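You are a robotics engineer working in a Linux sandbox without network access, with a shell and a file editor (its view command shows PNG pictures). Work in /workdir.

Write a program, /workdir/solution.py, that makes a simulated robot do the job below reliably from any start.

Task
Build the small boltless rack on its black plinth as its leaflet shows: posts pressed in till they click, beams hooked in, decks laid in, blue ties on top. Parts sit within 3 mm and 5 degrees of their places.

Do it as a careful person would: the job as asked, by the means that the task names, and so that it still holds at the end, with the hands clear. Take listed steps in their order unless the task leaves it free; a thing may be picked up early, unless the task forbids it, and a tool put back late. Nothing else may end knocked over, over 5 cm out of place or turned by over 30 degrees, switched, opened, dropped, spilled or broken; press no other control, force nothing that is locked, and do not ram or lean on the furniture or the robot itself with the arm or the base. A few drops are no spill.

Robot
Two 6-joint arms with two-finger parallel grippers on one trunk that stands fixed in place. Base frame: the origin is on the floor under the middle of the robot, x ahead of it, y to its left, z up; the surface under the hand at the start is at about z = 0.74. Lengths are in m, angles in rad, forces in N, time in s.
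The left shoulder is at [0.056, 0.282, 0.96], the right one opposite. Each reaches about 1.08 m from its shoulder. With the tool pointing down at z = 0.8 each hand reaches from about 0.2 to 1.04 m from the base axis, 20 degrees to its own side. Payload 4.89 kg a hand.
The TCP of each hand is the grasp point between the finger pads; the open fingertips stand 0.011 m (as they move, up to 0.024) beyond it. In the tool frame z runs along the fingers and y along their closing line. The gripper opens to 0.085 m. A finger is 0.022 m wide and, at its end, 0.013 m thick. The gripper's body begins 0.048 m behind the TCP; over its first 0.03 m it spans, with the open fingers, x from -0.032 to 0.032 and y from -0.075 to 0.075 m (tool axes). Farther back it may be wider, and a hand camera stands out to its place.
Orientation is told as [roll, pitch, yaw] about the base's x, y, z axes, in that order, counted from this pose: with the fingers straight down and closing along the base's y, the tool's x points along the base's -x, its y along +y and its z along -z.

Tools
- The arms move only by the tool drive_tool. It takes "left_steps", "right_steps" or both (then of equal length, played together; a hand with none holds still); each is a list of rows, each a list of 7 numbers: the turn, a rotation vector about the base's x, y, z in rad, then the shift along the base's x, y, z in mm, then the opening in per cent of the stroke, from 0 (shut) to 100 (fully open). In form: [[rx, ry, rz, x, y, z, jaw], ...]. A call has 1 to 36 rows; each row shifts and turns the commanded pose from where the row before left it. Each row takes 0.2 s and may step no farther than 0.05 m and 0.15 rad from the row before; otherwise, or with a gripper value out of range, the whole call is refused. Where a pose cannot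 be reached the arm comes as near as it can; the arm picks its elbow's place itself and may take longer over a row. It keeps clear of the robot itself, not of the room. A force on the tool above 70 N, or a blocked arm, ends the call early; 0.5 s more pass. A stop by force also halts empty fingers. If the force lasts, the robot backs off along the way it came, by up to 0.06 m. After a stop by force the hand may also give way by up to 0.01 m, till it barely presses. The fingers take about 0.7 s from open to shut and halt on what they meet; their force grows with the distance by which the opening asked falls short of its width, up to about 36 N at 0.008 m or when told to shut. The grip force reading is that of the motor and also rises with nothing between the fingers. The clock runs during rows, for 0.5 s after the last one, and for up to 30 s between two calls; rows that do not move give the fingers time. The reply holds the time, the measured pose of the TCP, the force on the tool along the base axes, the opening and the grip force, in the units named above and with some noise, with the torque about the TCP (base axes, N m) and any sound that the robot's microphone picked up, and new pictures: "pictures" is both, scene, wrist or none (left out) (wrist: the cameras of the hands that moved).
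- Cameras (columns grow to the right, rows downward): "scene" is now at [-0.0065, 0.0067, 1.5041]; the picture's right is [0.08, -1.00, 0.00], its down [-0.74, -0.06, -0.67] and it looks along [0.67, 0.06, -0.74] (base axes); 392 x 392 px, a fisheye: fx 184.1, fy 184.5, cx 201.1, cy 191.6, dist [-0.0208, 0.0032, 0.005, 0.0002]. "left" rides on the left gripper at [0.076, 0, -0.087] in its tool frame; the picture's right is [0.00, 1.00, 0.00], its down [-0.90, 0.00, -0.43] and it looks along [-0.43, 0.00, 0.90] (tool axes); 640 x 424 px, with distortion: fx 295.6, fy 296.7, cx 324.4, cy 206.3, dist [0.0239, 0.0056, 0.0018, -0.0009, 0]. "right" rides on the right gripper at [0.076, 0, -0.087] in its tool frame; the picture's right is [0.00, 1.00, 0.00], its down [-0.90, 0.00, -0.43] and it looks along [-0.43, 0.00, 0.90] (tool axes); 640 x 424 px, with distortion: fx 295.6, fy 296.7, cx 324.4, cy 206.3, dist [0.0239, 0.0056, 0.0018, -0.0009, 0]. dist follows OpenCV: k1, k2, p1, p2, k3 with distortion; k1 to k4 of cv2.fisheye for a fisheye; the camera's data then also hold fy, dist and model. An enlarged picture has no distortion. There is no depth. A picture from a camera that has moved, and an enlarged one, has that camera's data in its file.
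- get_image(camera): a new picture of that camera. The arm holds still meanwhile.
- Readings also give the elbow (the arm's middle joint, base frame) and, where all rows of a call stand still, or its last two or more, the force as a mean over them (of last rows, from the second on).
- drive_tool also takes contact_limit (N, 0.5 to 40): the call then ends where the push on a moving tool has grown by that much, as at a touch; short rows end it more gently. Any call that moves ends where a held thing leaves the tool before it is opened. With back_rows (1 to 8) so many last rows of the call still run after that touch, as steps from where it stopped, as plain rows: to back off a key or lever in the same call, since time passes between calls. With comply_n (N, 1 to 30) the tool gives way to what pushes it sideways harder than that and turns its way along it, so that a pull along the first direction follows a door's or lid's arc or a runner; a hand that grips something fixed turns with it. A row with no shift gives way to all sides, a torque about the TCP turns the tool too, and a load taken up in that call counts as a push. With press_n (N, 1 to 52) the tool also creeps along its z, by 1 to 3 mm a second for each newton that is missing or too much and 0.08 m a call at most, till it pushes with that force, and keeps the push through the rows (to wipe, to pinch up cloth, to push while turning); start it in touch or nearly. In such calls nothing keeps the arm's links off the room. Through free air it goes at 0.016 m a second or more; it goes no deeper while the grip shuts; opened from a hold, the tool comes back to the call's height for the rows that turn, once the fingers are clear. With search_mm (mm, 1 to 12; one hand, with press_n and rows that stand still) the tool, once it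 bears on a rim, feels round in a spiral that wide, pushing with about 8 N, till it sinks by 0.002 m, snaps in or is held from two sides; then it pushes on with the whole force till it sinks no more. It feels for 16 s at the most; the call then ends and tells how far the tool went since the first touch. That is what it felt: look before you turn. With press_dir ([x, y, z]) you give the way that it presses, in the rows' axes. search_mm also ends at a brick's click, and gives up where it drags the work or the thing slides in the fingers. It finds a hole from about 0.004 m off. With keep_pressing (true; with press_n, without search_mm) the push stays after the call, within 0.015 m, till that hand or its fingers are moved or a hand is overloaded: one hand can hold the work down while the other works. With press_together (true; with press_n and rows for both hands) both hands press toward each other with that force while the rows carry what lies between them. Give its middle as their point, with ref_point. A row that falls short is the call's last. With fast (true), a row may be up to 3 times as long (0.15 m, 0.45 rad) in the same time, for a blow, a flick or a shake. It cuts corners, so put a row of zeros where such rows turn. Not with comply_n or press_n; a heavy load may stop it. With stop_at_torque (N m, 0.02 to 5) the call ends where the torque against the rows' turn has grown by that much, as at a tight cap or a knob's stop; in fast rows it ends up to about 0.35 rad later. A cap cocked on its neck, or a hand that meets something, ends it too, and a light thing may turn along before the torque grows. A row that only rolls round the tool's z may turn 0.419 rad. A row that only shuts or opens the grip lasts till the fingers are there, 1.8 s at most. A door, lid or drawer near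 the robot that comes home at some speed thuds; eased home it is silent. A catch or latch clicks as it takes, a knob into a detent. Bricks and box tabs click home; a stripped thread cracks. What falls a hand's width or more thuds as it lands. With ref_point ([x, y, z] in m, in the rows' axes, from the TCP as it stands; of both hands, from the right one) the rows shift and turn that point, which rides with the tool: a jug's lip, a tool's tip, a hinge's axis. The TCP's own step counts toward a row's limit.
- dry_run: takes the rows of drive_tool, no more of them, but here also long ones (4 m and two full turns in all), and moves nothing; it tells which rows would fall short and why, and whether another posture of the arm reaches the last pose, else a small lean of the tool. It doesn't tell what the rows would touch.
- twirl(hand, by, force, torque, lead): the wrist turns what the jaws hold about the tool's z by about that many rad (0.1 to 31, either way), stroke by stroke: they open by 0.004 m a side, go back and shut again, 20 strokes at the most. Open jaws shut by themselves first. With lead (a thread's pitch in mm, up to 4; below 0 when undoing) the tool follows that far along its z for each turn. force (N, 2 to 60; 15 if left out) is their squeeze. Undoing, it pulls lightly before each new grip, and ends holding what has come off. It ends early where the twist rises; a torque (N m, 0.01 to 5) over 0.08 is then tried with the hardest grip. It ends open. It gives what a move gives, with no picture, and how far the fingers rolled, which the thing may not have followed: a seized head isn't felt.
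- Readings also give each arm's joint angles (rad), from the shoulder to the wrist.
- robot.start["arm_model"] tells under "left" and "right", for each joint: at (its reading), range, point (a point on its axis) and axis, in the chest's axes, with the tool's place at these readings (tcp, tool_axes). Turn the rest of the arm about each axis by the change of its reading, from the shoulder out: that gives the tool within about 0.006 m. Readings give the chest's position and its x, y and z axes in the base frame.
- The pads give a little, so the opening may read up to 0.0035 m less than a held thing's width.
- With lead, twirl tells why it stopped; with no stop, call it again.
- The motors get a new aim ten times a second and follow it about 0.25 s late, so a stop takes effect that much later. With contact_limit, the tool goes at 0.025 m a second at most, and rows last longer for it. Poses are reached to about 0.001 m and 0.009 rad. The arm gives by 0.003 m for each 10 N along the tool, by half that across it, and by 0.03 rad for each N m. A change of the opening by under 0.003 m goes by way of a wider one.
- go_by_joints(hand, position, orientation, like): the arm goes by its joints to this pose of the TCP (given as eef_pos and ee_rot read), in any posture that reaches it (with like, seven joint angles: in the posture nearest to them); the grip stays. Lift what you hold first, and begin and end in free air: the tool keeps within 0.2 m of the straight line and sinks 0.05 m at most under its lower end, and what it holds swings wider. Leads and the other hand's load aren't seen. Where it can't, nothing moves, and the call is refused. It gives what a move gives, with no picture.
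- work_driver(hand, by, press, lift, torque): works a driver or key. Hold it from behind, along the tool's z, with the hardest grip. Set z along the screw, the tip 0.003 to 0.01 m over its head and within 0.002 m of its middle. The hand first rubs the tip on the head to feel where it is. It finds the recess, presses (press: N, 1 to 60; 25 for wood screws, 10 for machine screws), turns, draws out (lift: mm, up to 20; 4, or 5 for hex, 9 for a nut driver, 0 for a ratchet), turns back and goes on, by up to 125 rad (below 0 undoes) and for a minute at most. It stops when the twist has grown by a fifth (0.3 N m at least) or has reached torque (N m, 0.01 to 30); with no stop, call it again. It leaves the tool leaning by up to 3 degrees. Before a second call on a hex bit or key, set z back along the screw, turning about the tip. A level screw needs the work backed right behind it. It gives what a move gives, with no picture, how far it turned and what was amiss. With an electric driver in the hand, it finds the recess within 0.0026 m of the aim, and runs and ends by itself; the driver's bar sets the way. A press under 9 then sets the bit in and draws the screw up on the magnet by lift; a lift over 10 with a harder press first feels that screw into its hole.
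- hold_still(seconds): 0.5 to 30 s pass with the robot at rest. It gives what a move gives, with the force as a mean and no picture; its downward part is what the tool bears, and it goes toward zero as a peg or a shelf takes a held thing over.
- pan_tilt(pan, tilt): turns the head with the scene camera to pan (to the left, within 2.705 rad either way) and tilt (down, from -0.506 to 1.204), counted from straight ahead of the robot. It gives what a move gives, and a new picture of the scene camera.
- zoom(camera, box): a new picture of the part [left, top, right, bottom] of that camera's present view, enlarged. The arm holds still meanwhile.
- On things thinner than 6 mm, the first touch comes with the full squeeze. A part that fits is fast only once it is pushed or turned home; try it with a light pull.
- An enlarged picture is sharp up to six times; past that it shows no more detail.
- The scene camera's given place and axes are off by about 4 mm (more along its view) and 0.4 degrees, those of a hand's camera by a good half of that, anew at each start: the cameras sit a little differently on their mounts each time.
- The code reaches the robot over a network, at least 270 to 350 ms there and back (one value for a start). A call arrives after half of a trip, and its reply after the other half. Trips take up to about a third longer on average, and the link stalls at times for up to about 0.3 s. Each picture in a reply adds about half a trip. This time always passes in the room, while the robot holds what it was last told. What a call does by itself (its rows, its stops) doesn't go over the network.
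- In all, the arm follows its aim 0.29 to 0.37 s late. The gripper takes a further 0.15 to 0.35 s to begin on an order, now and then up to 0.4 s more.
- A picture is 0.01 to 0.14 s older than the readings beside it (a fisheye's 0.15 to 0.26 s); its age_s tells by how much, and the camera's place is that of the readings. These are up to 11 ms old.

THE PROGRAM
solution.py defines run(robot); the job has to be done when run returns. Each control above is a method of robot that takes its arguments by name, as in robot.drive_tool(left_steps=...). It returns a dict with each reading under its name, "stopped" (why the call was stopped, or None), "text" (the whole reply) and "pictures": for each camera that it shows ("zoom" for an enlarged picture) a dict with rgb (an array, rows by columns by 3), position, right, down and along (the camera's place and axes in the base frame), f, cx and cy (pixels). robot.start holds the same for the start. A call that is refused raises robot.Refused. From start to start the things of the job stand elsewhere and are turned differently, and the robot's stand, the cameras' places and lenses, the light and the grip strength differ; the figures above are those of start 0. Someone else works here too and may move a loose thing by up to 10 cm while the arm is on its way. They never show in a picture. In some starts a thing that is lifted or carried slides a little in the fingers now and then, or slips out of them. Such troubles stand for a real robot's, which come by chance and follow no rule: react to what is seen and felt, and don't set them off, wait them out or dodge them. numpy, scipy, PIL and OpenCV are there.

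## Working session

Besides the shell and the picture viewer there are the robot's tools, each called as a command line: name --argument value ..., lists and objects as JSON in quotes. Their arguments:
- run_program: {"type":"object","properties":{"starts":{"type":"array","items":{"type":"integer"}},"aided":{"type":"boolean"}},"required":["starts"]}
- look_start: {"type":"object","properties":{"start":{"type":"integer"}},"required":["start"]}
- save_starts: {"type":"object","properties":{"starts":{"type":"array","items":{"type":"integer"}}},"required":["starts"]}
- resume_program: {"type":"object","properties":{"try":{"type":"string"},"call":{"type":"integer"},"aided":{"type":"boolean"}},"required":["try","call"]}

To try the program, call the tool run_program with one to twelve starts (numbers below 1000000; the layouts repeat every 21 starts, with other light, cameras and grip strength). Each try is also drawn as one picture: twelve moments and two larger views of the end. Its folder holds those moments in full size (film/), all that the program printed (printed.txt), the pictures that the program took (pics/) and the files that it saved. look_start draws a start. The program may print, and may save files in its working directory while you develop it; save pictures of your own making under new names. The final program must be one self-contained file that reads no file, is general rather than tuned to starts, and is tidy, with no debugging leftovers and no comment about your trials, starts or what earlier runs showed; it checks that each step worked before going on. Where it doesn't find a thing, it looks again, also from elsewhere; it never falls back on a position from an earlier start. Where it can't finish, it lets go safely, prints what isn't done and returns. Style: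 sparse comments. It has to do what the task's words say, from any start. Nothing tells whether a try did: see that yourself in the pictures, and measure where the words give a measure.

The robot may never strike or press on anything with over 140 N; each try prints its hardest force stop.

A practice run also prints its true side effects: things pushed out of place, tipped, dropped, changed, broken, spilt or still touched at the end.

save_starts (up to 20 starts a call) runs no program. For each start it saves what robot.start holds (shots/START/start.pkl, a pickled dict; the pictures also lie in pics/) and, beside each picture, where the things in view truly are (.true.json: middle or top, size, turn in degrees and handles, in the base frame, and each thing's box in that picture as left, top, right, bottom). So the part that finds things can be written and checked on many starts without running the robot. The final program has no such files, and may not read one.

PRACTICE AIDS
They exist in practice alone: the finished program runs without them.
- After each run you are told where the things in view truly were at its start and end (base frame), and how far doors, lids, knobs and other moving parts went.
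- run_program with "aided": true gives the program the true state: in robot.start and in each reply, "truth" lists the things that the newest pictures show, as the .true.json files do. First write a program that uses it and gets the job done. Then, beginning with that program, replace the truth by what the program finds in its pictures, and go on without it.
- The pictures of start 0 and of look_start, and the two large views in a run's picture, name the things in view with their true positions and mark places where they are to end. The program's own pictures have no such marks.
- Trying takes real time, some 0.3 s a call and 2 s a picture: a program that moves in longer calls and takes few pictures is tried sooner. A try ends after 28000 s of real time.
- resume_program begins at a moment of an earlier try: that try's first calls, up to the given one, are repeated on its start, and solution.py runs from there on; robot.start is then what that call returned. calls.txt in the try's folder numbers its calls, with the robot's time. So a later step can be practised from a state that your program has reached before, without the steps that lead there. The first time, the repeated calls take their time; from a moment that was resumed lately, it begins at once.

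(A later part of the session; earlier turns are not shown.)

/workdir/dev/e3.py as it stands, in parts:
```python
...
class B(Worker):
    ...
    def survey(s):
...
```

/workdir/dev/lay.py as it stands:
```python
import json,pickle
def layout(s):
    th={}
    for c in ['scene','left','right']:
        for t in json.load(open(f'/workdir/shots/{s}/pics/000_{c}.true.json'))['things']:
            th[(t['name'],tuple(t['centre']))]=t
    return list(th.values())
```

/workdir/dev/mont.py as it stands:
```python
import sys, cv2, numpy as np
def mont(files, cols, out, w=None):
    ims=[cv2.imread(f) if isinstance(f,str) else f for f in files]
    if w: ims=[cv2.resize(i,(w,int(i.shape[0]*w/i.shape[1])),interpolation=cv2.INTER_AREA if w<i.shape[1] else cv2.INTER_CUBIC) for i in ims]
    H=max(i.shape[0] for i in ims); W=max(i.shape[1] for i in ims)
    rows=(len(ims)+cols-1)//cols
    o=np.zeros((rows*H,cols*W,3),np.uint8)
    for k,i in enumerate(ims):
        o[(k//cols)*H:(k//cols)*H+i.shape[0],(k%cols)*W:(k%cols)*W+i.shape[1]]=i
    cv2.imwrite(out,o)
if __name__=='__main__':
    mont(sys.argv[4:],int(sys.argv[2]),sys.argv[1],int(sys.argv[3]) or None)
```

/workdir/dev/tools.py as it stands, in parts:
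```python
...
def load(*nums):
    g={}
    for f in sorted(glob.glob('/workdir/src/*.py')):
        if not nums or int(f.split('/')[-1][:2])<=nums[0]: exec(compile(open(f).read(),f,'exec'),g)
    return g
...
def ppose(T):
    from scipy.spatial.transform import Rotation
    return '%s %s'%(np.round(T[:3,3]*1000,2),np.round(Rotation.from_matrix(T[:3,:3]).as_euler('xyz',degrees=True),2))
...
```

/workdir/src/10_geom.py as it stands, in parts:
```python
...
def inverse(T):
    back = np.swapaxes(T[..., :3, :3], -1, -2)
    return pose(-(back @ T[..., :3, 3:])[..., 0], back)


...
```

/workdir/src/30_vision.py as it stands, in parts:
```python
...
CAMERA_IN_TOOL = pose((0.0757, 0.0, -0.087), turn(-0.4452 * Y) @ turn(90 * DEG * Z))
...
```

View /workdir/dev/m.png

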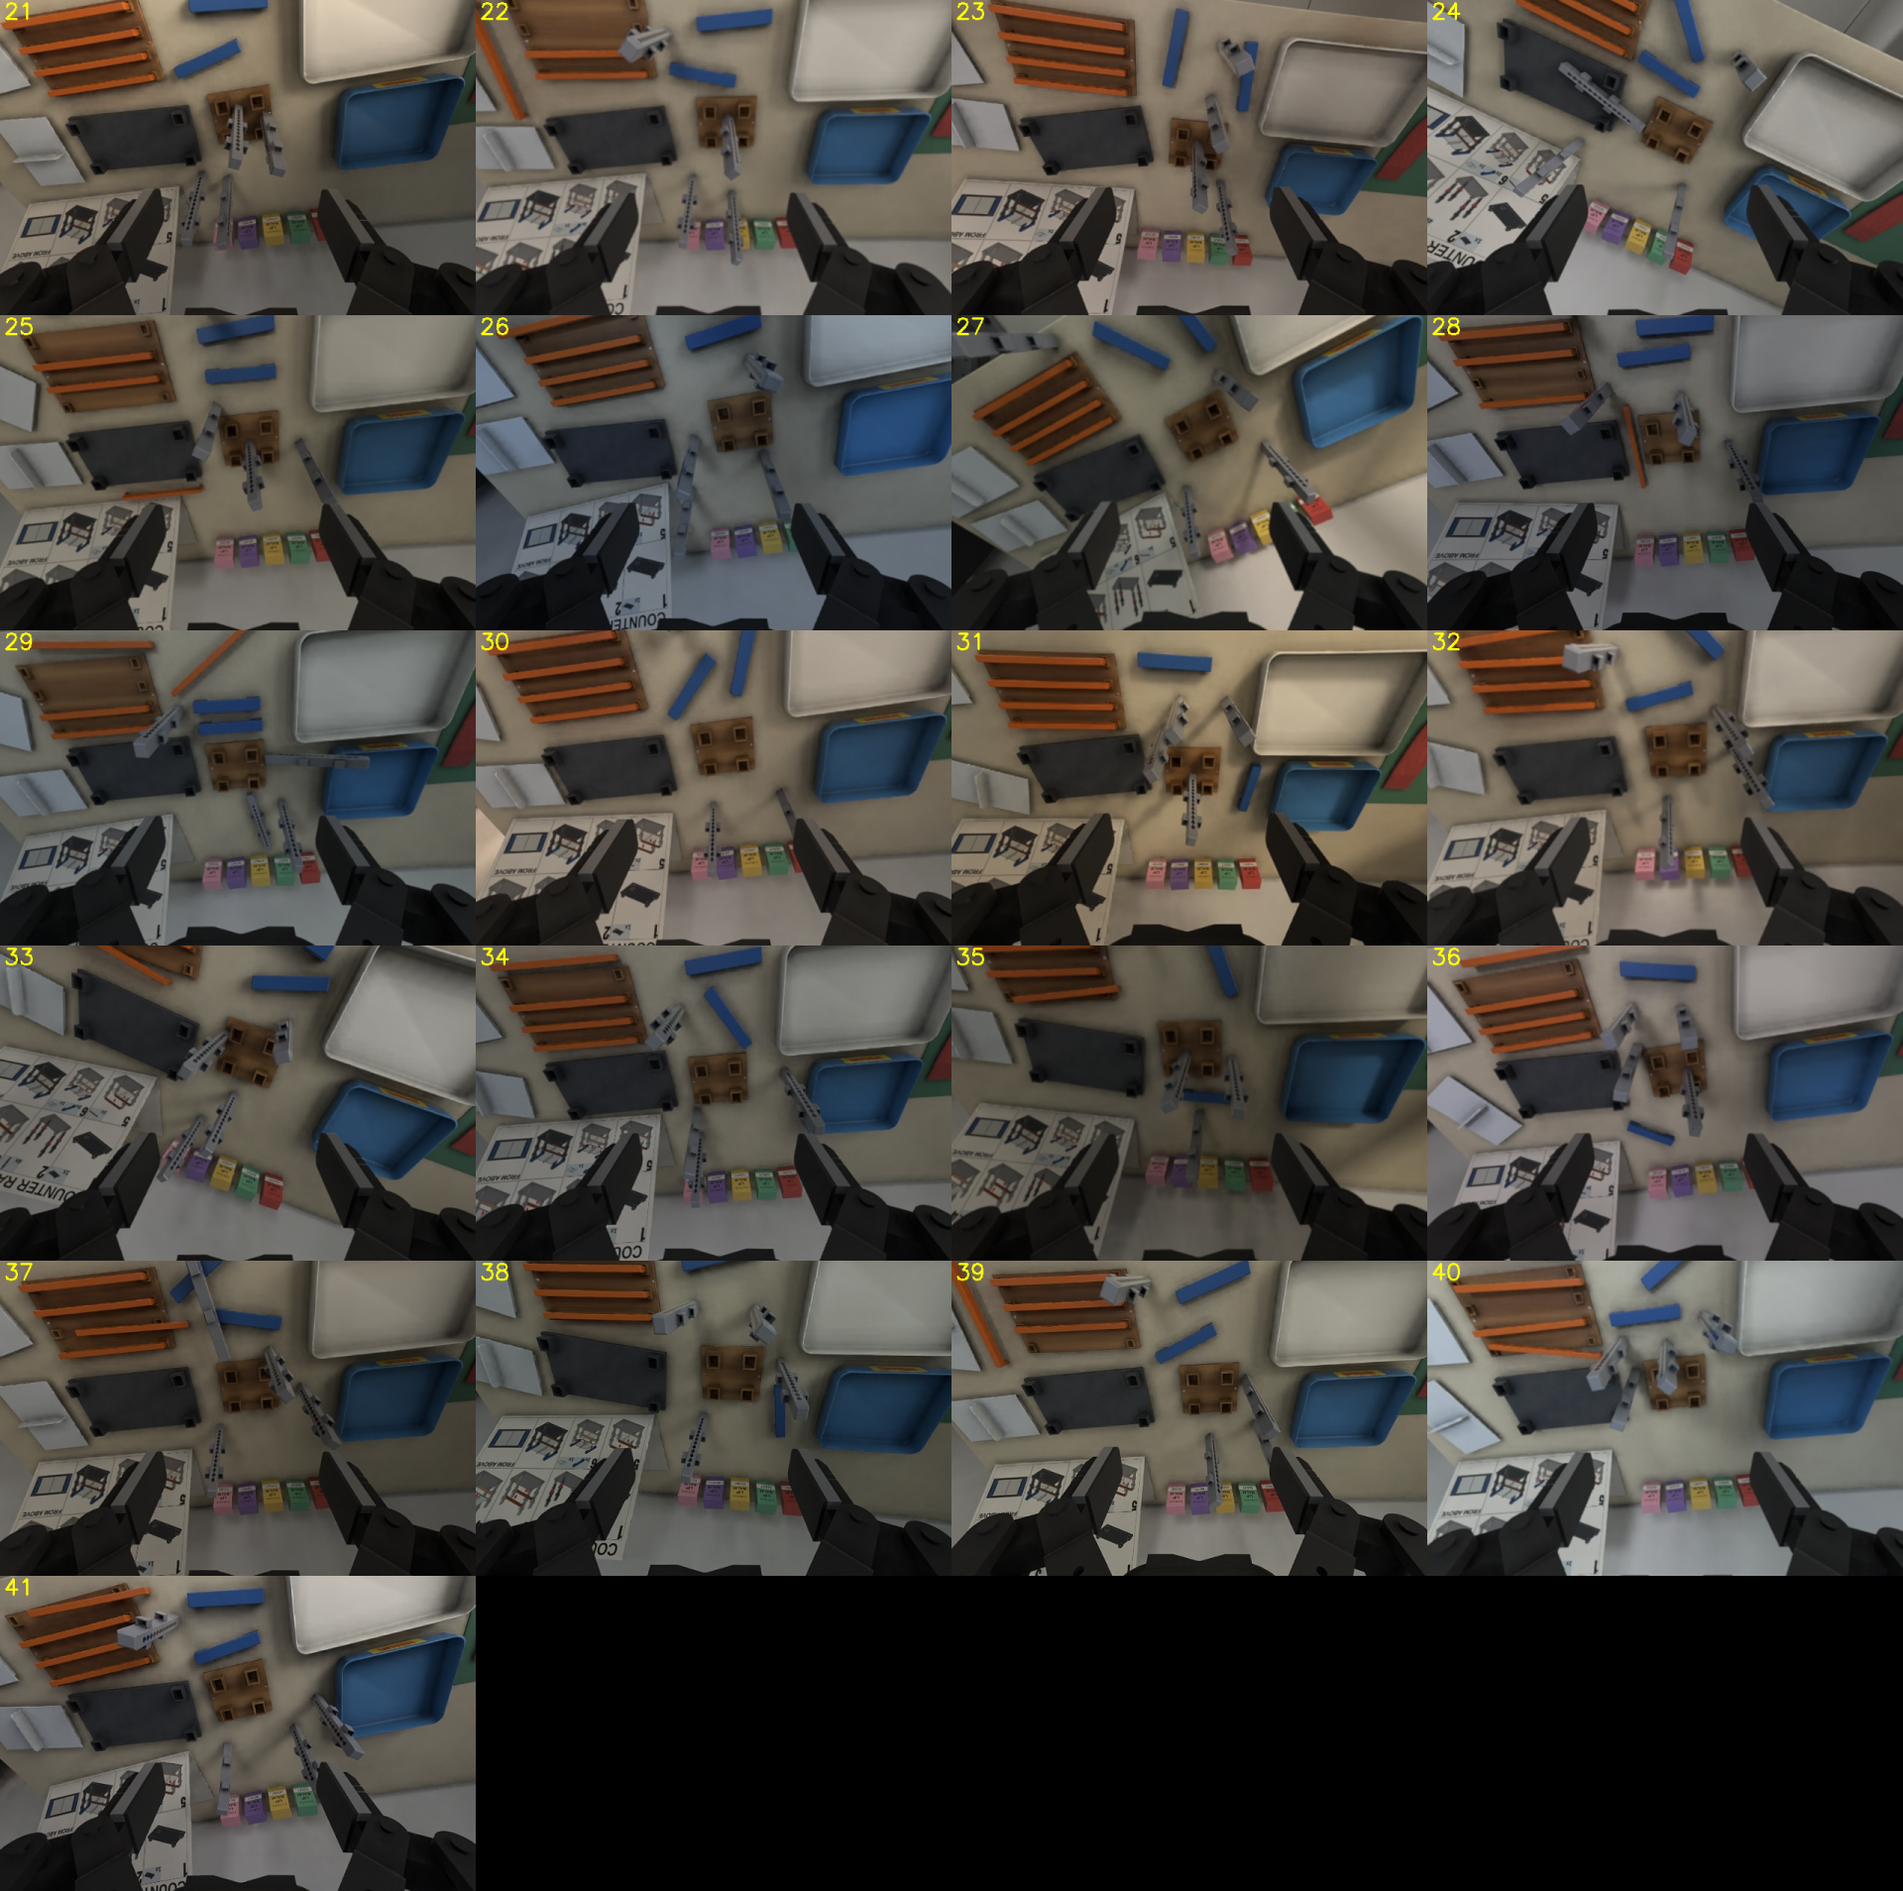

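```bash
cd /workdir && cat > dev/t2.py <<'E'
from tools import *
g=load(); globals().update(g)
S,tr=pickle.load(open('/workdir/runs/013_start22/survey.pkl','rb'))
for i in (3,6,7,8): print(ppose(inverse(S[3]['given'])@S[i]['given']),S[i]['focal'],S[i]['centre'],S[i]['rgb'].shape)
L=pickle.load(open('/workdir/runs/012_start21/log.pkl','rb'))
for k in (0,4):
    d=L[k][1][2]; print(d['who'],ppose(inverse(d['hands'][d['who']=='right'][1]@CAMERA_IN_TOOL)@d['given']),d['focal'],d['centre'],d['rgb'].shape)
E
cd dev; python3 t2.py
```

```text
[0. 0. 0.] [0. 0. 0.] [184.1 184.5] [201.1 191.6] (392, 392, 3)
[0. 0. 0.] [-0.01 -0.01 -0.  ] [740.5 740.5] [143.2 176. ] (392, 392, 3)
[0. 0. 0.] [-0.01 -0.01 -0.  ] [945. 945.] [201.8 220.8] (392, 392, 3)
[0. 0. 0.] [-0.01 -0.01 -0.  ] [782. 782.] [-63.6 181.4] (392, 392, 3)
right [-0.09  0.05 -0.19] [-0.03  0.02 -0.02] [726.1 726.1] [333.7 327.7] (422, 640, 3)
left [0.15 0.3  0.13] [0.02 0.02 0.05] [1319.8 1319.8] [306.  365.9] (422, 640, 3)
```

```bash
cd /workdir; ls; ls src dev runs; wc -l src/*.py dev/*.py; cat src/10_geom.py src/20_shapes.py
```

```text
dev
pics
runs
shots
solution.py
src
start0
dev:
aid.py
arm0.py
ba.py
ba2.py
base.py
e1.py
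e2.py
e3.py
lay.py
m.png
m2.png
meas.py
mk.sh
mont.py
showlog.py
t1.py
t2.py
t3.py
t4.py
t5.py
t6.py
tools.py

runs:
002_start1
004_start0
005_start0
006_start0
007_start0
008_start0
009_start0
010_start3
010_start8
011_start21
011_start24
012_start21
013_start22
013_start23
013_start25
013_start26
013_start27
013_start28
013_start29
013_start30
013_start31
013_start32
014_start33
014_start34
014_start35
014_start36
014_start37
014_start38
014_start39
014_start40
014_start41

src:
10_geom.py
20_shapes.py
30_vision.py
40_body.py
50_grasps.py
60_robot.py
75_moves.py
   79 src/10_geom.py
   96 src/20_shapes.py
  203 src/30_vision.py
  158 src/40_body.py
  123 src/50_grasps.py
  141 src/60_robot.py
   70 src/75_moves.py
   17 dev/aid.py
   48 dev/arm0.py
   40 dev/ba.py
   18 dev/ba2.py
   37 dev/base.py
   25 dev/e1.py
   22 dev/e2.py
   94 dev/e3.py
    7 dev/lay.py
   26 dev/meas.py
   12 dev/mont.py
   10 dev/showlog.py
   17 dev/t1.py
    7 dev/t2.py
   35 dev/t3.py
    6 dev/t4.py
   15 dev/t5.py
   10 dev/t6.py
   39 dev/tools.py
 1355 total
"""Builds the small boltless rack on its plinth, as its leaflet shows."""
import copy
import itertools

import cv2
import numpy as np
from scipy import ndimage
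from scipy.sparse.csgraph import dijkstra
from scipy.spatial.distance import cdist
from scipy.spatial.transform import Rotation

MM = 1e-3
DEG = np.pi / 180
X, Y, Z = np.eye(3)
HANDS = ('left', 'right')


# ---------------------------------------------------------------- poses

def pose(position=(0, 0, 0), rotation=np.eye(3)):
    T = np.zeros(np.broadcast_shapes(np.shape(position)[:-1], np.shape(rotation)[:-2]) + (4, 4))
    T[..., :3, :3], T[..., :3, 3], T[..., 3, 3] = rotation, position, 1
    return T


def turn(vector):
    return Rotation.from_rotvec(vector).as_matrix()


def turn_of(R):
    return Rotation.from_matrix(R).as_rotvec()


def inverse(T):
    back = np.swapaxes(T[..., :3, :3], -1, -2)
    return pose(-(back @ T[..., :3, 3:])[..., 0], back)


def apply(T, points):
    return points @ np.swapaxes(T[..., :3, :3], -1, -2) + (T[:3, 3] if T.ndim == 2 else T[..., None, :3, 3])


def shifted(T, by):
    return pose(T[..., :3, 3] + by, T[..., :3, :3])


def turned(T, vector, about):
    R = turn(vector)
    return pose(about - R @ about, R) @ T


def unit(v):
    return v / np.maximum(np.linalg.norm(v, axis=-1, keepdims=True), 1e-12)


def heading(v):
    return np.arctan2(v[1], v[0])


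def dot(a, b):
    return np.sum(a * b, -1)


def flat_pose(x, y, z, yaw):
    return pose((x, y, z), turn(Z * yaw))


def gap(A, B):
    """Distance and angle between two poses."""
    return np.linalg.norm(A[:3, 3] - B[:3, 3]), np.linalg.norm(turn_of(A[:3, :3].T @ B[:3, :3]))



def between(A, B, step=4 * MM):
    """Poses on the straight way from A to B, without A."""
    shift, spin = B[:3, 3] - A[:3, 3], turn_of(B[:3, :3] @ A[:3, :3].T)
    count = max(1, int(np.ceil(max(np.linalg.norm(shift), 0.2 * np.linalg.norm(spin)) / step)))
    shares = np.arange(1, count + 1)[:, None] / count
    return pose(A[:3, 3] + shares * shift, turn(shares * spin) @ A[:3, :3])

# ---------------------------------------------------------------- shapes

def box(x, y, z, rounding=0.0):
    """A box in mm; a single number stands for a size centred on zero."""
    spans = [(-s / 2, s / 2) if np.isscalar(s) else sorted(s) for s in (x, y, z)]
    return np.r_[np.array(spans).T.ravel(), rounding] * MM


class Shape:
    """A union of boxes, with sample points along its real edges."""

    def __init__(self, boxes, spacing=3.0):
        self.boxes = boxes = np.array(boxes)
        self.low, self.high = boxes[:, :3], boxes[:, 3:6]
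        self.middle = (self.low.min(0) + self.high.max(0)) / 2
        self.half = self.high.max(0) - self.middle
        self.radius = np.linalg.norm(self.half)
        rows = []
        for b, axis, s1, s2 in itertools.product(boxes, range(3), (-1, 1), (-1, 1)):
            t, n1, n2 = np.roll(np.eye(3), -axis, 0) * [[1], [s1], [s2]]
            half = (b[3:6] - b[:3]) / 2
            length = 2 * half[axis] - 2.4 * MM
            count = int(np.ceil(length / (spacing * MM)))
            for along in ((np.arange(count) + 0.5) / max(count, 1) - 0.5) * length:
                rows.append(np.r_[b[:3] + half + half * (n1 + n2) + t * along, t, n1, n2, b[6]])
        rows = np.array(rows)
        p, n1, n2 = rows[:, :3], rows[:, 6:9], rows[:, 9:12]
        covered = [self.distance(p + 0.1 * MM * n) < 0 for n in (n1 - n2, n2 - n1, n1 + n2)]
        rows = rows[~np.any(covered, 0)]
        self.points, self.tangent, self.side1, self.side2 = np.split(rows[:, :12], 4, 1)
        self.rounding = rows[:, 12:]

    def distance(self, points):
        q = np.maximum(self.low - points[..., None, :], points[..., None, :] - self.high)
        return (np.linalg.norm(np.maximum(q, 0), axis=-1) + np.minimum(q.max(-1), 0)).min(-1)

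    def hides(self, eye, points, grow=0.0):
        """Which points lie behind this shape as seen from the eye."""
        ray = points - eye
        ray = np.where(np.abs(ray) < 1e-9, 1e-9, ray)[:, None, :]
        a, b = (self.low - grow - eye) / ray, (self.high + grow - eye) / ray
        enter, leave = np.minimum(a, b).max(-1), np.maximum(a, b).min(-1)
        return ((enter < leave) & (enter < 1) & (leave > 0)).any(1)


SIGNS = (-1, 1)
TABLE_Z = 0.74
POST_LENGTH = 205 * MM
POCKET_TOPS = (94, 164)
SOCKET_X, SOCKET_Y = 110, 52
PLINTH_TOP, SOCKET_TOP = 16, 38

SHAPES = {
    'plinth': Shape([box(260, 140, (4, PLINTH_TOP), 1.2)] +
                    [box((sx * SOCKET_X - 11.3, sx * SOCKET_X + 11.3),
                         (sy * SOCKET_Y - 13.3, sy * SOCKET_Y + 13.3), (PLINTH_TOP, SOCKET_TOP), 0.3)
                     for sx in SIGNS for sy in SIGNS], 4.0),
    'post': Shape([box(16, 20, (0, 205), 1.4)] +
                  [box((s * 8, s * 17.4), 13.6, (top - 17.5, top), 0.3) for s in SIGNS for top in POCKET_TOPS]),
    'beam': Shape([box(203, 10, (13, 27), 0.8)] + [box((s * 95.5, s * 101.5), 8, (0, 13), 0.8) for s in SIGNS]),
    'deck': Shape([box(180, 114, (8, 11), 0.4), box(172, 92, (0, 8), 1.5), box(4, 100, (11, 35), 1.0)], 4.0),
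    'tie': Shape([box(22, 130, (12, 21), 1.0)] + [box(21.5, (s * 39, s * 64.8), (0, 12), 0.3) for s in SIGNS]),
}


class Part:
    def __init__(self, kind, T):
        self.kind, self.shape, self.pose = kind, SHAPES[kind], T

    @property
    def middle(self):
        return apply(self.pose, self.shape.middle)

    @property
    def solid(self):
        return self.shape, self.pose


def fingertip(width):
    """How far the fingertips stand beyond the TCP at this opening."""
    return np.sqrt(0.0575 ** 2 - (width / 2 - 0.0057) ** 2) - 0.033


def hand_outline(width):
    """Boxes in the tool frame that cover what the hand hides from a camera."""
    w, tip = width / MM / 2, fingertip(width) / MM
    boxes = [box(76, 76, (-250, -62)), box(40, 60, (-62, -46))]
    for s in SIGNS:
        boxes += [box(23, (s * (w - 0.3), s * (w + 8.5)), (tip - 39, tip + 0.5)),
                  box(19, (s * (w + 2), s * (w + 15)), (tip - 45, tip - 4)),
                  box(30, (s * (w + 2), s * (w + 33)), (tip - 60, tip - 34)),
                  box(40, (s * min(w + 1, 8), s * (w + 17)), (-90, tip - 42)),
                  box(30, (s * 50, s * 76), (-90, -22))]
    return Shape(boxes, 1e3)
```

```bash
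cd /workdir; cat src/30_vision.py src/40_body.py
```

```text
# ---------------------------------------------------------------- pictures and model fitting

CAMERA_IN_TOOL = pose((0.0757, 0.0, -0.087), turn(-0.4452 * Y) @ turn(90 * DEG * Z))


class Camera:
    """Holds how a camera sits on its mount, compared with its given place."""

    def __init__(self, place_error, turn_error):
        self.error = self.expected = np.zeros(6)
        self.spread = np.repeat([turn_error, place_error], 3)

    def settle(self):
        self.expected, self.spread = self.error, np.repeat([0.0006, 0.0003], 3)

    @property
    def correction(self):
        return pose(self.error[3:], turn(self.error[:3]))


def given_pose(picture):
    axes = np.c_[picture['right'], picture['down'], picture['along']]
    return pose(picture['position'], Rotation.from_matrix(axes).as_matrix())


class View:
    def __init__(self, picture, camera, screens=(), balls=np.zeros((0, 4))):
        self.camera, self.screens, self.balls = camera, list(screens), balls
        self.given = given_pose(picture)
        self.focal = np.array([picture['f'], picture.get('fy', picture['f'])])
        self.centre = np.array([picture['cx'], picture['cy']])
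        self.lens = picture.get('dist', np.zeros(4))
        self.fisheye = picture.get('model') == 'fisheye'
        self.rgb = np.asarray(picture['rgb'], np.float32)
        self.size = np.array(self.rgb.shape[1::-1])
        self.slopes = {}

    @property
    def pose(self):
        return self.given @ self.camera.correction

    def project(self, points):
        """Pixels of points in the base frame, and which of them are in the picture."""
        q = apply(inverse(self.pose), points)
        x, y = np.moveaxis(q[..., :2] / np.maximum(q[..., 2:], 1e-3), -1, 0)
        r2, k = x * x + y * y, self.lens
        if self.fisheye:
            a = np.arctan(np.sqrt(r2))
            scale = a * np.polyval(np.r_[k[3::-1], 1], a * a) / np.sqrt(r2 + 1e-12)
            x, y = x * scale, y * scale
        else:
            scale = 1 + k[0] * r2 + k[1] * r2 * r2
            x, y = (x * scale + 2 * k[2] * x * y + k[3] * (r2 + 2 * x * x),
                    y * scale + 2 * k[3] * x * y + k[2] * (r2 + 2 * y * y))
        uv = np.stack([x, y], -1) * self.focal + self.centre
        return uv, (q[..., 2] > 0.02) & np.all((uv > 2) & (uv < self.size - 3), -1)

    def hidden(self, points, others=()):
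        eye = self.pose[:3, 3]
        centres, radii = self.balls[:, :3] - eye, self.balls[:, 3]
        along = unit(points - eye) @ centres.T
        mask = ((dot(centres, centres) - along ** 2 < radii ** 2) & (along > 0) &
                (along < np.linalg.norm(points - eye, axis=1)[:, None])).any(1)
        for shape, T in self.screens + [(p.shape, p.pose) for p in others]:
            back = inverse(T)
            e, q = apply(back, eye), apply(back, points)
            ray = q - e
            t = np.clip(ray @ (shape.middle - e) / np.sum(ray * ray, 1), 0, 1)
            near = np.linalg.norm(e + t[:, None] * ray - shape.middle, axis=1) < shape.radius
            mask[near] |= shape.hides(e, q[near])
        return mask

    def edge_strength(self, uv, normal, blur):
        """Contrast across the given directions, less the contrast along them."""
        if blur not in self.slopes:
            smooth = cv2.GaussianBlur(self.rgb, (0, 0), blur)
            light = cv2.GaussianBlur(self.rgb.mean(2), (0, 0), 8 * blur + 4)[..., None] + 25
            self.slopes[blur] = [cv2.Scharr(smooth, -1, *d, scale=np.hypot(blur, 0.8) / 32) / light
                                 for d in ((1, 0), (0, 1))]
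        gx, gy = (sample(g, uv) for g in self.slopes[blur])
        nx, ny = normal[..., :1], normal[..., 1:]
        return np.linalg.norm(gx * nx + gy * ny, axis=-1) - 0.7 * np.linalg.norm(gy * nx - gx * ny, axis=-1)


def sample(image, uv):
    flat = uv.reshape(-1, 2).astype(np.float32)
    padded = np.resize(flat, (len(flat) // 512 + 1, 512, 2))
    values = cv2.remap(image, padded, None, cv2.INTER_LINEAR, borderMode=cv2.BORDER_REPLICATE)
    return values.reshape((-1,) + image.shape[2:])[:len(flat)].reshape(uv.shape[:-1] + image.shape[2:])


def visible_edges(view, shape, T, others):
    """The edge points of a posed shape that the view shows: places, pixels, pixel normals, outline flags."""
    eye = apply(inverse(T), view.pose[:3, 3])
    sight = unit(eye - shape.points)
    facing1, facing2 = np.sum(sight * shape.side1, 1), np.sum(sight * shape.side2, 1)
    outline = np.minimum(facing1, facing2) < 0.08
    corner = unit(shape.side1 + shape.side2)
    across = unit(np.cross(shape.tangent, sight))
    across *= np.sign(np.sum(across * corner, 1, keepdims=True))
    local = shape.points + shape.rounding * (np.where(outline[:, None], across, corner) - shape.side1 - shape.side2)
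    points = apply(T, local)
    uv, keep = view.project(points)
    keep &= (np.maximum(facing1, facing2) > 0.08) & (np.abs(np.sum(sight * shape.tangent, 1)) < 0.97)
    keep[keep] = ~shape.hides(eye, (shape.points + 0.3 * MM * corner)[keep])
    keep[keep] = ~view.hidden(points[keep], others)
    along = unit(view.project(points[keep] + shape.tangent[keep] @ T[:3, :3].T * MM)[0] - uv[keep])
    return points[keep], uv[keep], along[:, ::-1] * [1, -1], outline[keep]


def edge_offsets(view, points, uv, normal, reach):
    """Searches across each edge point, up to reach (m); gives pixel offsets, their trust and the search width."""
    depth = apply(inverse(view.pose), points)[:, 2]
    width = np.clip(reach * view.focal[0] / depth, 1.5, 40)
    blur = float(np.clip(2.0 ** np.round(np.log2(np.median(width) / 6)), 0.5, 4))
    steps = np.linspace(-1, 1, 25)
    probes = uv[:, None] + (width[:, None] * steps)[..., None] * normal[:, None]
    strength = view.edge_strength(probes, normal[:, None], blur)
    mid = strength[:, 1:-1]
    peaks = (mid >= strength[:, :-2]) & (mid > strength[:, 2:]) & (mid > 0)
    merit = np.where(peaks, np.sqrt(np.abs(mid)) * np.exp(-1.5 * steps[1:-1] ** 2), 0)
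    best, rows = merit.argmax(1) + 1, np.arange(len(uv))
    a, b, c = (strength[rows, best + k] for k in (-1, 0, 1))
    fine = np.clip(0.5 * (a - c) / np.minimum(a - 2 * b + c, -1e-9), -0.5, 0.5)
    trust = np.where(merit.max(1) > 0, b * b / (b * b + 0.02 ** 2), 0)
    return (steps[best] + fine / 12) * width, trust, width


def fit(parts, views, reaches, freedom, others=(), cameras=()):
    """Moves the parts (and corrects the cameras) till their edges lie on those in the views.

    freedom(part) gives how far each may turn about and shift along the base's axes, or a 6x6 stiffness.
    """
    count = 6 * (len(parts) + len(cameras))
    moved = np.zeros(count)
    stiffness = np.zeros((count, count))
    for i, spread in enumerate([freedom(p) for p in parts] + [c.spread for c in cameras]):
        stiffness[6 * i:6 * i + 6, 6 * i:6 * i + 6] = spread if np.ndim(spread) == 2 else np.diag(1 / spread ** 2)
    moved[6 * len(parts):] = np.ravel([c.error - c.expected for c in cameras])
    for reach in reaches:
        rows, offsets, trusts, widths = [], [], [], []
        for view, (i, part) in itertools.product(views, enumerate(parts)):
            rest = [p for p in (*parts, *others) if p is not part]
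            points, uv, normal, outline = visible_edges(view, part.shape, part.pose, rest)
            if len(points) < 5:
                continue
            offset, trust, width = edge_offsets(view, points, uv, normal, reach * MM)
            T = view.pose
            q = apply(inverse(T), points)
            pull = np.c_[normal, -np.sum(normal * q[:, :2], 1) / q[:, 2]] * view.focal[0] / q[:, 2:]
            push = pull @ T[:3, :3].T
            J = np.zeros((len(q), count))
            J[:, 6 * i:6 * i + 6] = np.c_[np.cross(points - part.middle, push), push]
            if view.camera in cameras:
                k = 6 * (len(parts) + list(cameras).index(view.camera))
                J[:, k:k + 6] = -np.c_[np.cross(q, pull), pull]
            noise = np.hypot(1.0, 0.5 * MM * view.focal[0] / q[:, 2])
            rows.append(J)
            offsets.append(offset)
            trusts.append(trust * np.where(outline, 1, 0.35) / noise ** 2)
            widths.append(width)
        if not rows:
            return
        J, offset, trust, width = (np.concatenate(v) for v in (rows, offsets, trusts, widths))
        step = np.zeros(count)
        for tolerance in (0.8, 0.45, 0.3):
            weight = trust / (1 + ((offset - J @ step) / (tolerance * width)) ** 2) ** 2
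            step = np.linalg.solve((J.T * weight) @ J + stiffness, (J.T * weight) @ offset - stiffness @ moved)
        moved += step
        for part, s in zip(parts, step.reshape(-1, 6)):
            part.pose = shifted(turned(part.pose, s[:3], part.middle), s[3:])
        for camera, s in zip(cameras, step.reshape(-1, 6)[len(parts):]):
            camera.error = camera.error + s


def edge_support(part, views, others=()):
    """The share of the part's visible edges that the views bear out, and how many points that rests on."""
    good = total = 0.0
    for view in views:
        points, uv, normal, outline = visible_edges(view, part.shape, part.pose, [p for p in others if p is not part])
        if len(points) >= 5:
            offset, trust, width = edge_offsets(view, points, uv, normal, 1.5 * MM)
            weight = np.where(outline, 1, 0.4)
            good += np.sum(weight * trust * np.exp(-(offset / (0.55 * width)) ** 2))
            total += weight.sum()
    return good / max(total, 1e-9), total


def free(_):
    return np.repeat([0.3, 0.03], 3)


def level(_):
    return np.array([1e-5, 1e-5, 0.3, 0.03, 0.03, 0.003])



def pinched(part, tool):
    """Stiffness for a part between the pads: it may slide and swivel in their plane."""
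    R = tool[:3, :3].T
    to_tool = np.block([[R, np.zeros((3, 3))], [R @ np.cross(tool[:3, 3] - part.middle, np.eye(3)), R]])
    return to_tool.T @ np.diag(1 / np.array([0.01, 0.06, 0.01, 0.004, 0.0007, 0.004]) ** 2) @ to_tool


# ---------------------------------------------------------------- reach, clearance and paths

TOOL_DOWN = np.diag([-1.0, 1.0, -1.0])
UPPER_ARM, FOREARM, WRIST_ASIDE, WRIST_LINK, TOOL_LENGTH = 0.425, 0.392, 0.134, 0.1, 0.242
LINK_RADII = np.array([0.06] * 4 + [0.065] + [0.047] * 6 + [0.056] * 2 + [0.05] * 5)
CLUTTER_Z = TABLE_Z + 0.045
FAR = 0.06


def linkage(side, T):
    """For tool poses: the reach to spare (below zero: not reached), the last joint's heading, the links' balls."""
    base = np.array([0.06, 0.42 * side, 0.96])
    x, z = T[:, :3, 0], T[:, :3, 2]
    wrist = T[:, :3, 3] - TOOL_LENGTH * z
    out = np.hypot(*(wrist - base).T[:2])
    swing = heading((wrist - base).T) + side * np.arcsin(np.minimum(WRIST_ASIDE / out, 1))
    ahead = np.stack([np.cos(swing), np.sin(swing), 0 * swing], 1)
    inward = -side * np.cross(Z, ahead)
    link = unit(np.cross(z, -side * inward))
    knee = wrist - WRIST_LINK * link
    joint = knee - WRIST_ASIDE * inward
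    span = np.linalg.norm(joint - base, axis=1)
    rise = np.arcsin((joint - base)[:, 2] / span) + np.arccos(
        np.clip((UPPER_ARM ** 2 + span ** 2 - FOREARM ** 2) / (2 * UPPER_ARM * span), -1, 1))
    elbow = base + UPPER_ARM * (np.cos(rise)[:, None] * ahead + np.sin(rise)[:, None] * Z)
    roll = np.arctan2(dot(np.cross(link, x), z), -dot(link, x))
    spare = np.min([UPPER_ARM + FOREARM - span, 0.3 * (2.98 - np.abs(roll)), out - 0.24, dot(joint - base, ahead) - 0.15,
                    0.3 * (0.92 - np.abs(dot(z, inward))), 0.3 * (0.75 + dot(z, ahead)), 0.3 * (0.4 - z[:, 2])], 0)
    balls = [base + t * (elbow - base) + 0.138 * inward for t in (0.4, 0.6, 0.8, 1)] + [elbow]
    balls += [elbow + t * (joint - elbow) for t in np.arange(1, 7) / 7] + [joint, joint + 0.06 * inward]
    balls += [knee, knee + 0.05 * link, wrist - 0.015 * z, wrist + 0.03 * z, wrist + 0.07 * z]
    return spare, swing + roll, np.stack(balls, 1)


def hand_balls(width):
    """Balls (x, y, z, radius) in the tool frame that fill the hand."""
    w, tip = width / MM / 2, fingertip(width) / MM
    knuckle = np.array([w + 25.5, tip - 51])
    crank = np.array([55.2, -63.5]) + np.array([6.9, -23.8]) * width / 0.085
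    balls = [(0, 0, -80, 32), (0, 0, -92, 40), (0, 0, -120, 41), (0, 0, -145, 41),
             (84, 0, -96, 25), (55, 0, -122, 20), (-40, 0, -98, 25)]
    for sx, sy in itertools.product(SIGNS, SIGNS):
        balls += [(4.5 * sx, sy * (w + 6.5), tip - back, 6.5) for back in (6.5, 16, 26, 36)]
        balls += [(8 * sx, sy * (w + out), tip - 3, 3) for out in (3, 8)]
        balls += [(4 * sx, sy * y, z, 11) for y, z in ((w + 15, tip - 40), knuckle, (knuckle + crank) / 2, crank)]
        balls += [(9 * sx, sy * (w / 2 + 10), tip / 2 - 61, 12)]
    return np.array(balls) * MM


def distance_to(things, points, radii):
    """The least gap between each row of balls and the things, given as (shape, pose) or as balls."""
    least = np.full(points.shape[:-1], FAR)
    radii = np.broadcast_to(radii, least.shape)
    for thing in things:
        if isinstance(thing, tuple):
            shape, T = thing
            local = apply(inverse(T), points.reshape(-1, 3)).reshape(points.shape)
            near = (np.abs(local - shape.middle) - shape.half).max(-1) < radii + FAR
            gaps = shape.distance(local[near])
        else:
            low, high = (thing[:, :3] - thing[:, 3:]).min(0), (thing[:, :3] + thing[:, 3:]).max(0)
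            near = np.maximum(low - points, points - high).max(-1) < radii + FAR
            gaps = (cdist(points[near], thing[:, :3]) - thing[:, 3]).min(1)
        least[near] = np.minimum(least[near], gaps - radii[near])
    return least.min(-1)


class Body:
    """An arm with its fingers at some opening, perhaps with a load given as (shape, pose in the tool)."""

    def __init__(self, side, width, load=None):
        self.side, self.hand = side, hand_balls(width)
        if load:
            points = apply(load[1], load[0].points[::3])
            self.hand = np.r_[self.hand, np.c_[points, 0 * points[:, 0]]]
        self.radii = np.r_[self.hand[:, 3], LINK_RADII]

    def balls(self, T):
        return np.c_[np.r_[apply(T, self.hand[:, :3]), linkage(self.side, T[None])[2][0]], self.radii]

    def room(self, T, solids, zones=()):
        """For each tool pose: the gap to the solids and table, the gap to the zones of clutter, the spare reach."""
        spare, _, links = linkage(self.side, T)
        hand = apply(T, self.hand[:, :3])
        points = np.concatenate([hand, links], 1)
        lowest = (points[..., 2] - self.radii).min(1)
        own = np.linalg.norm(hand[:, 4:5] - links[:, 7:13], axis=2).min(1) - 0.085
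        return np.c_[np.min([distance_to(solids, points, self.radii), lowest - TABLE_Z, own], 0),
                     np.minimum(distance_to(zones, points, self.radii), lowest - CLUTTER_Z), spare]


def coordinates(side, T):
    """Place, tilt and unwound spin of a tool pose; straight lines in these suit the wrist."""
    axis = np.cross(-Z, T[:3, 2])
    tilt = unit(axis) * np.arctan2(np.linalg.norm(axis), -T[2, 2])
    spin = heading((turn(-tilt) @ T[:3, :3] @ TOOL_DOWN)[:, 0])
    spin += 2 * np.pi * np.round((linkage(side, T[None])[1][0] - spin) / (2 * np.pi))
    return np.r_[T[:3, 3], tilt[:2], spin]


def poses_at(c):
    return pose(c[:, :3], turn(c[:, 3:] * [1, 1, 0]) @ turn(c[:, 3:] * Z) @ TOOL_DOWN)


def find_path(body, start, goal, solids, zones, rng):
    """Tool poses from start to goal, spaced closer where there is less room; None if there is no way."""
    scale = np.array([1, 1, 1, 0.2, 0.2, 0.12])
    ends = np.array([coordinates(body.side, T) for T in (start, goal)])
    end_room = body.room(poses_at(ends), solids, zones)

    def margin(c, wanted):
        room = body.room(poses_at(c), solids, zones)
        away = cdist(c * scale, ends * scale)[..., None]
        need = np.minimum((end_room - 1.5 * MM + away * [4 * wanted, 0.2, 0.05]).min(1), [wanted, 0.015, 0.008])
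        return (room - need).min(1), room[:, 0]

    def line(a, b):
        return np.linspace(a, b, 2 + int(np.linalg.norm((b - a) * scale) / 0.007))

    for wanted, count in ((0.03, 120), (0.016, 250), (0.008, 500)):
        shares = rng.choice([0, 1, *rng.random(4)], count)[:, None] if count > 120 else rng.random((count, 1))
        spread = rng.uniform(0.2, 1.5, (count, 1)) * [0.07, 0.07, 0.07, 0.2, 0.2, 0.25]
        vias = ends[0] + shares * (ends[1] - ends[0]) + spread * (rng.normal(size=(count, 6)) + [-0.5, 0, 1, 0, 0, 0])
        steps = [np.r_[h * Z - b * T[:3, 2], 0, 0, 0] for T in (start, goal)
                 for h, b in ((0.05, 0), (0.12, 0), (0, 0.06), (0.05, 0.08), (0.22, 0.03))]
        vias = np.r_[np.repeat(ends, 5, 0) + steps, vias]
        nodes = np.r_[ends, vias[margin(vias, wanted)[0] > 0][:110]]
        cost, checked = cdist(nodes * scale, nodes * scale) + 0.03, {}
        while len(checked) < 160:
            length, previous = dijkstra(cost, indices=1, return_predecessors=True)
            if length[0] > 50:
                break
            route = [0]
            while route[-1] != 1:
                route.append(previous[route[-1]])
            legs = list(zip(route, route[1:]))
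            for a, b in legs:
                if (a, b) not in checked:
                    c = line(nodes[a], nodes[b])
                    checked[a, b] = margin(c[::5], wanted)
                    if checked[a, b][0].min() > 0:
                        checked[a, b] = margin(c, wanted)
                    if checked[a, b][0].min() <= 0:
                        cost[a, b] = cost[b, a] = 99
                        break
            else:
                rows = []
                for a, b in legs:
                    c = line(nodes[a], nodes[b])
                    pace = np.clip(0.7 * ndimage.minimum_filter1d(checked[a, b][1], 5), 0.006, 0.03)
                    time = np.r_[0, np.cumsum(np.linalg.norm((c[1] - c[0]) * scale * [1, 1, 1, 1.3, 1.3, 2]) / pace[1:])]
                    ticks = np.linspace(0, time[-1], 2 + int(time[-1]))[1:]
                    shares = np.interp(np.r_[ticks, time[-1]], time, np.linspace(0, 1, len(c)))
                    rows.append(c[0] + shares[:, None] * (c[-1] - c[0]))
                return poses_at(np.concatenate(rows))
    return None
```

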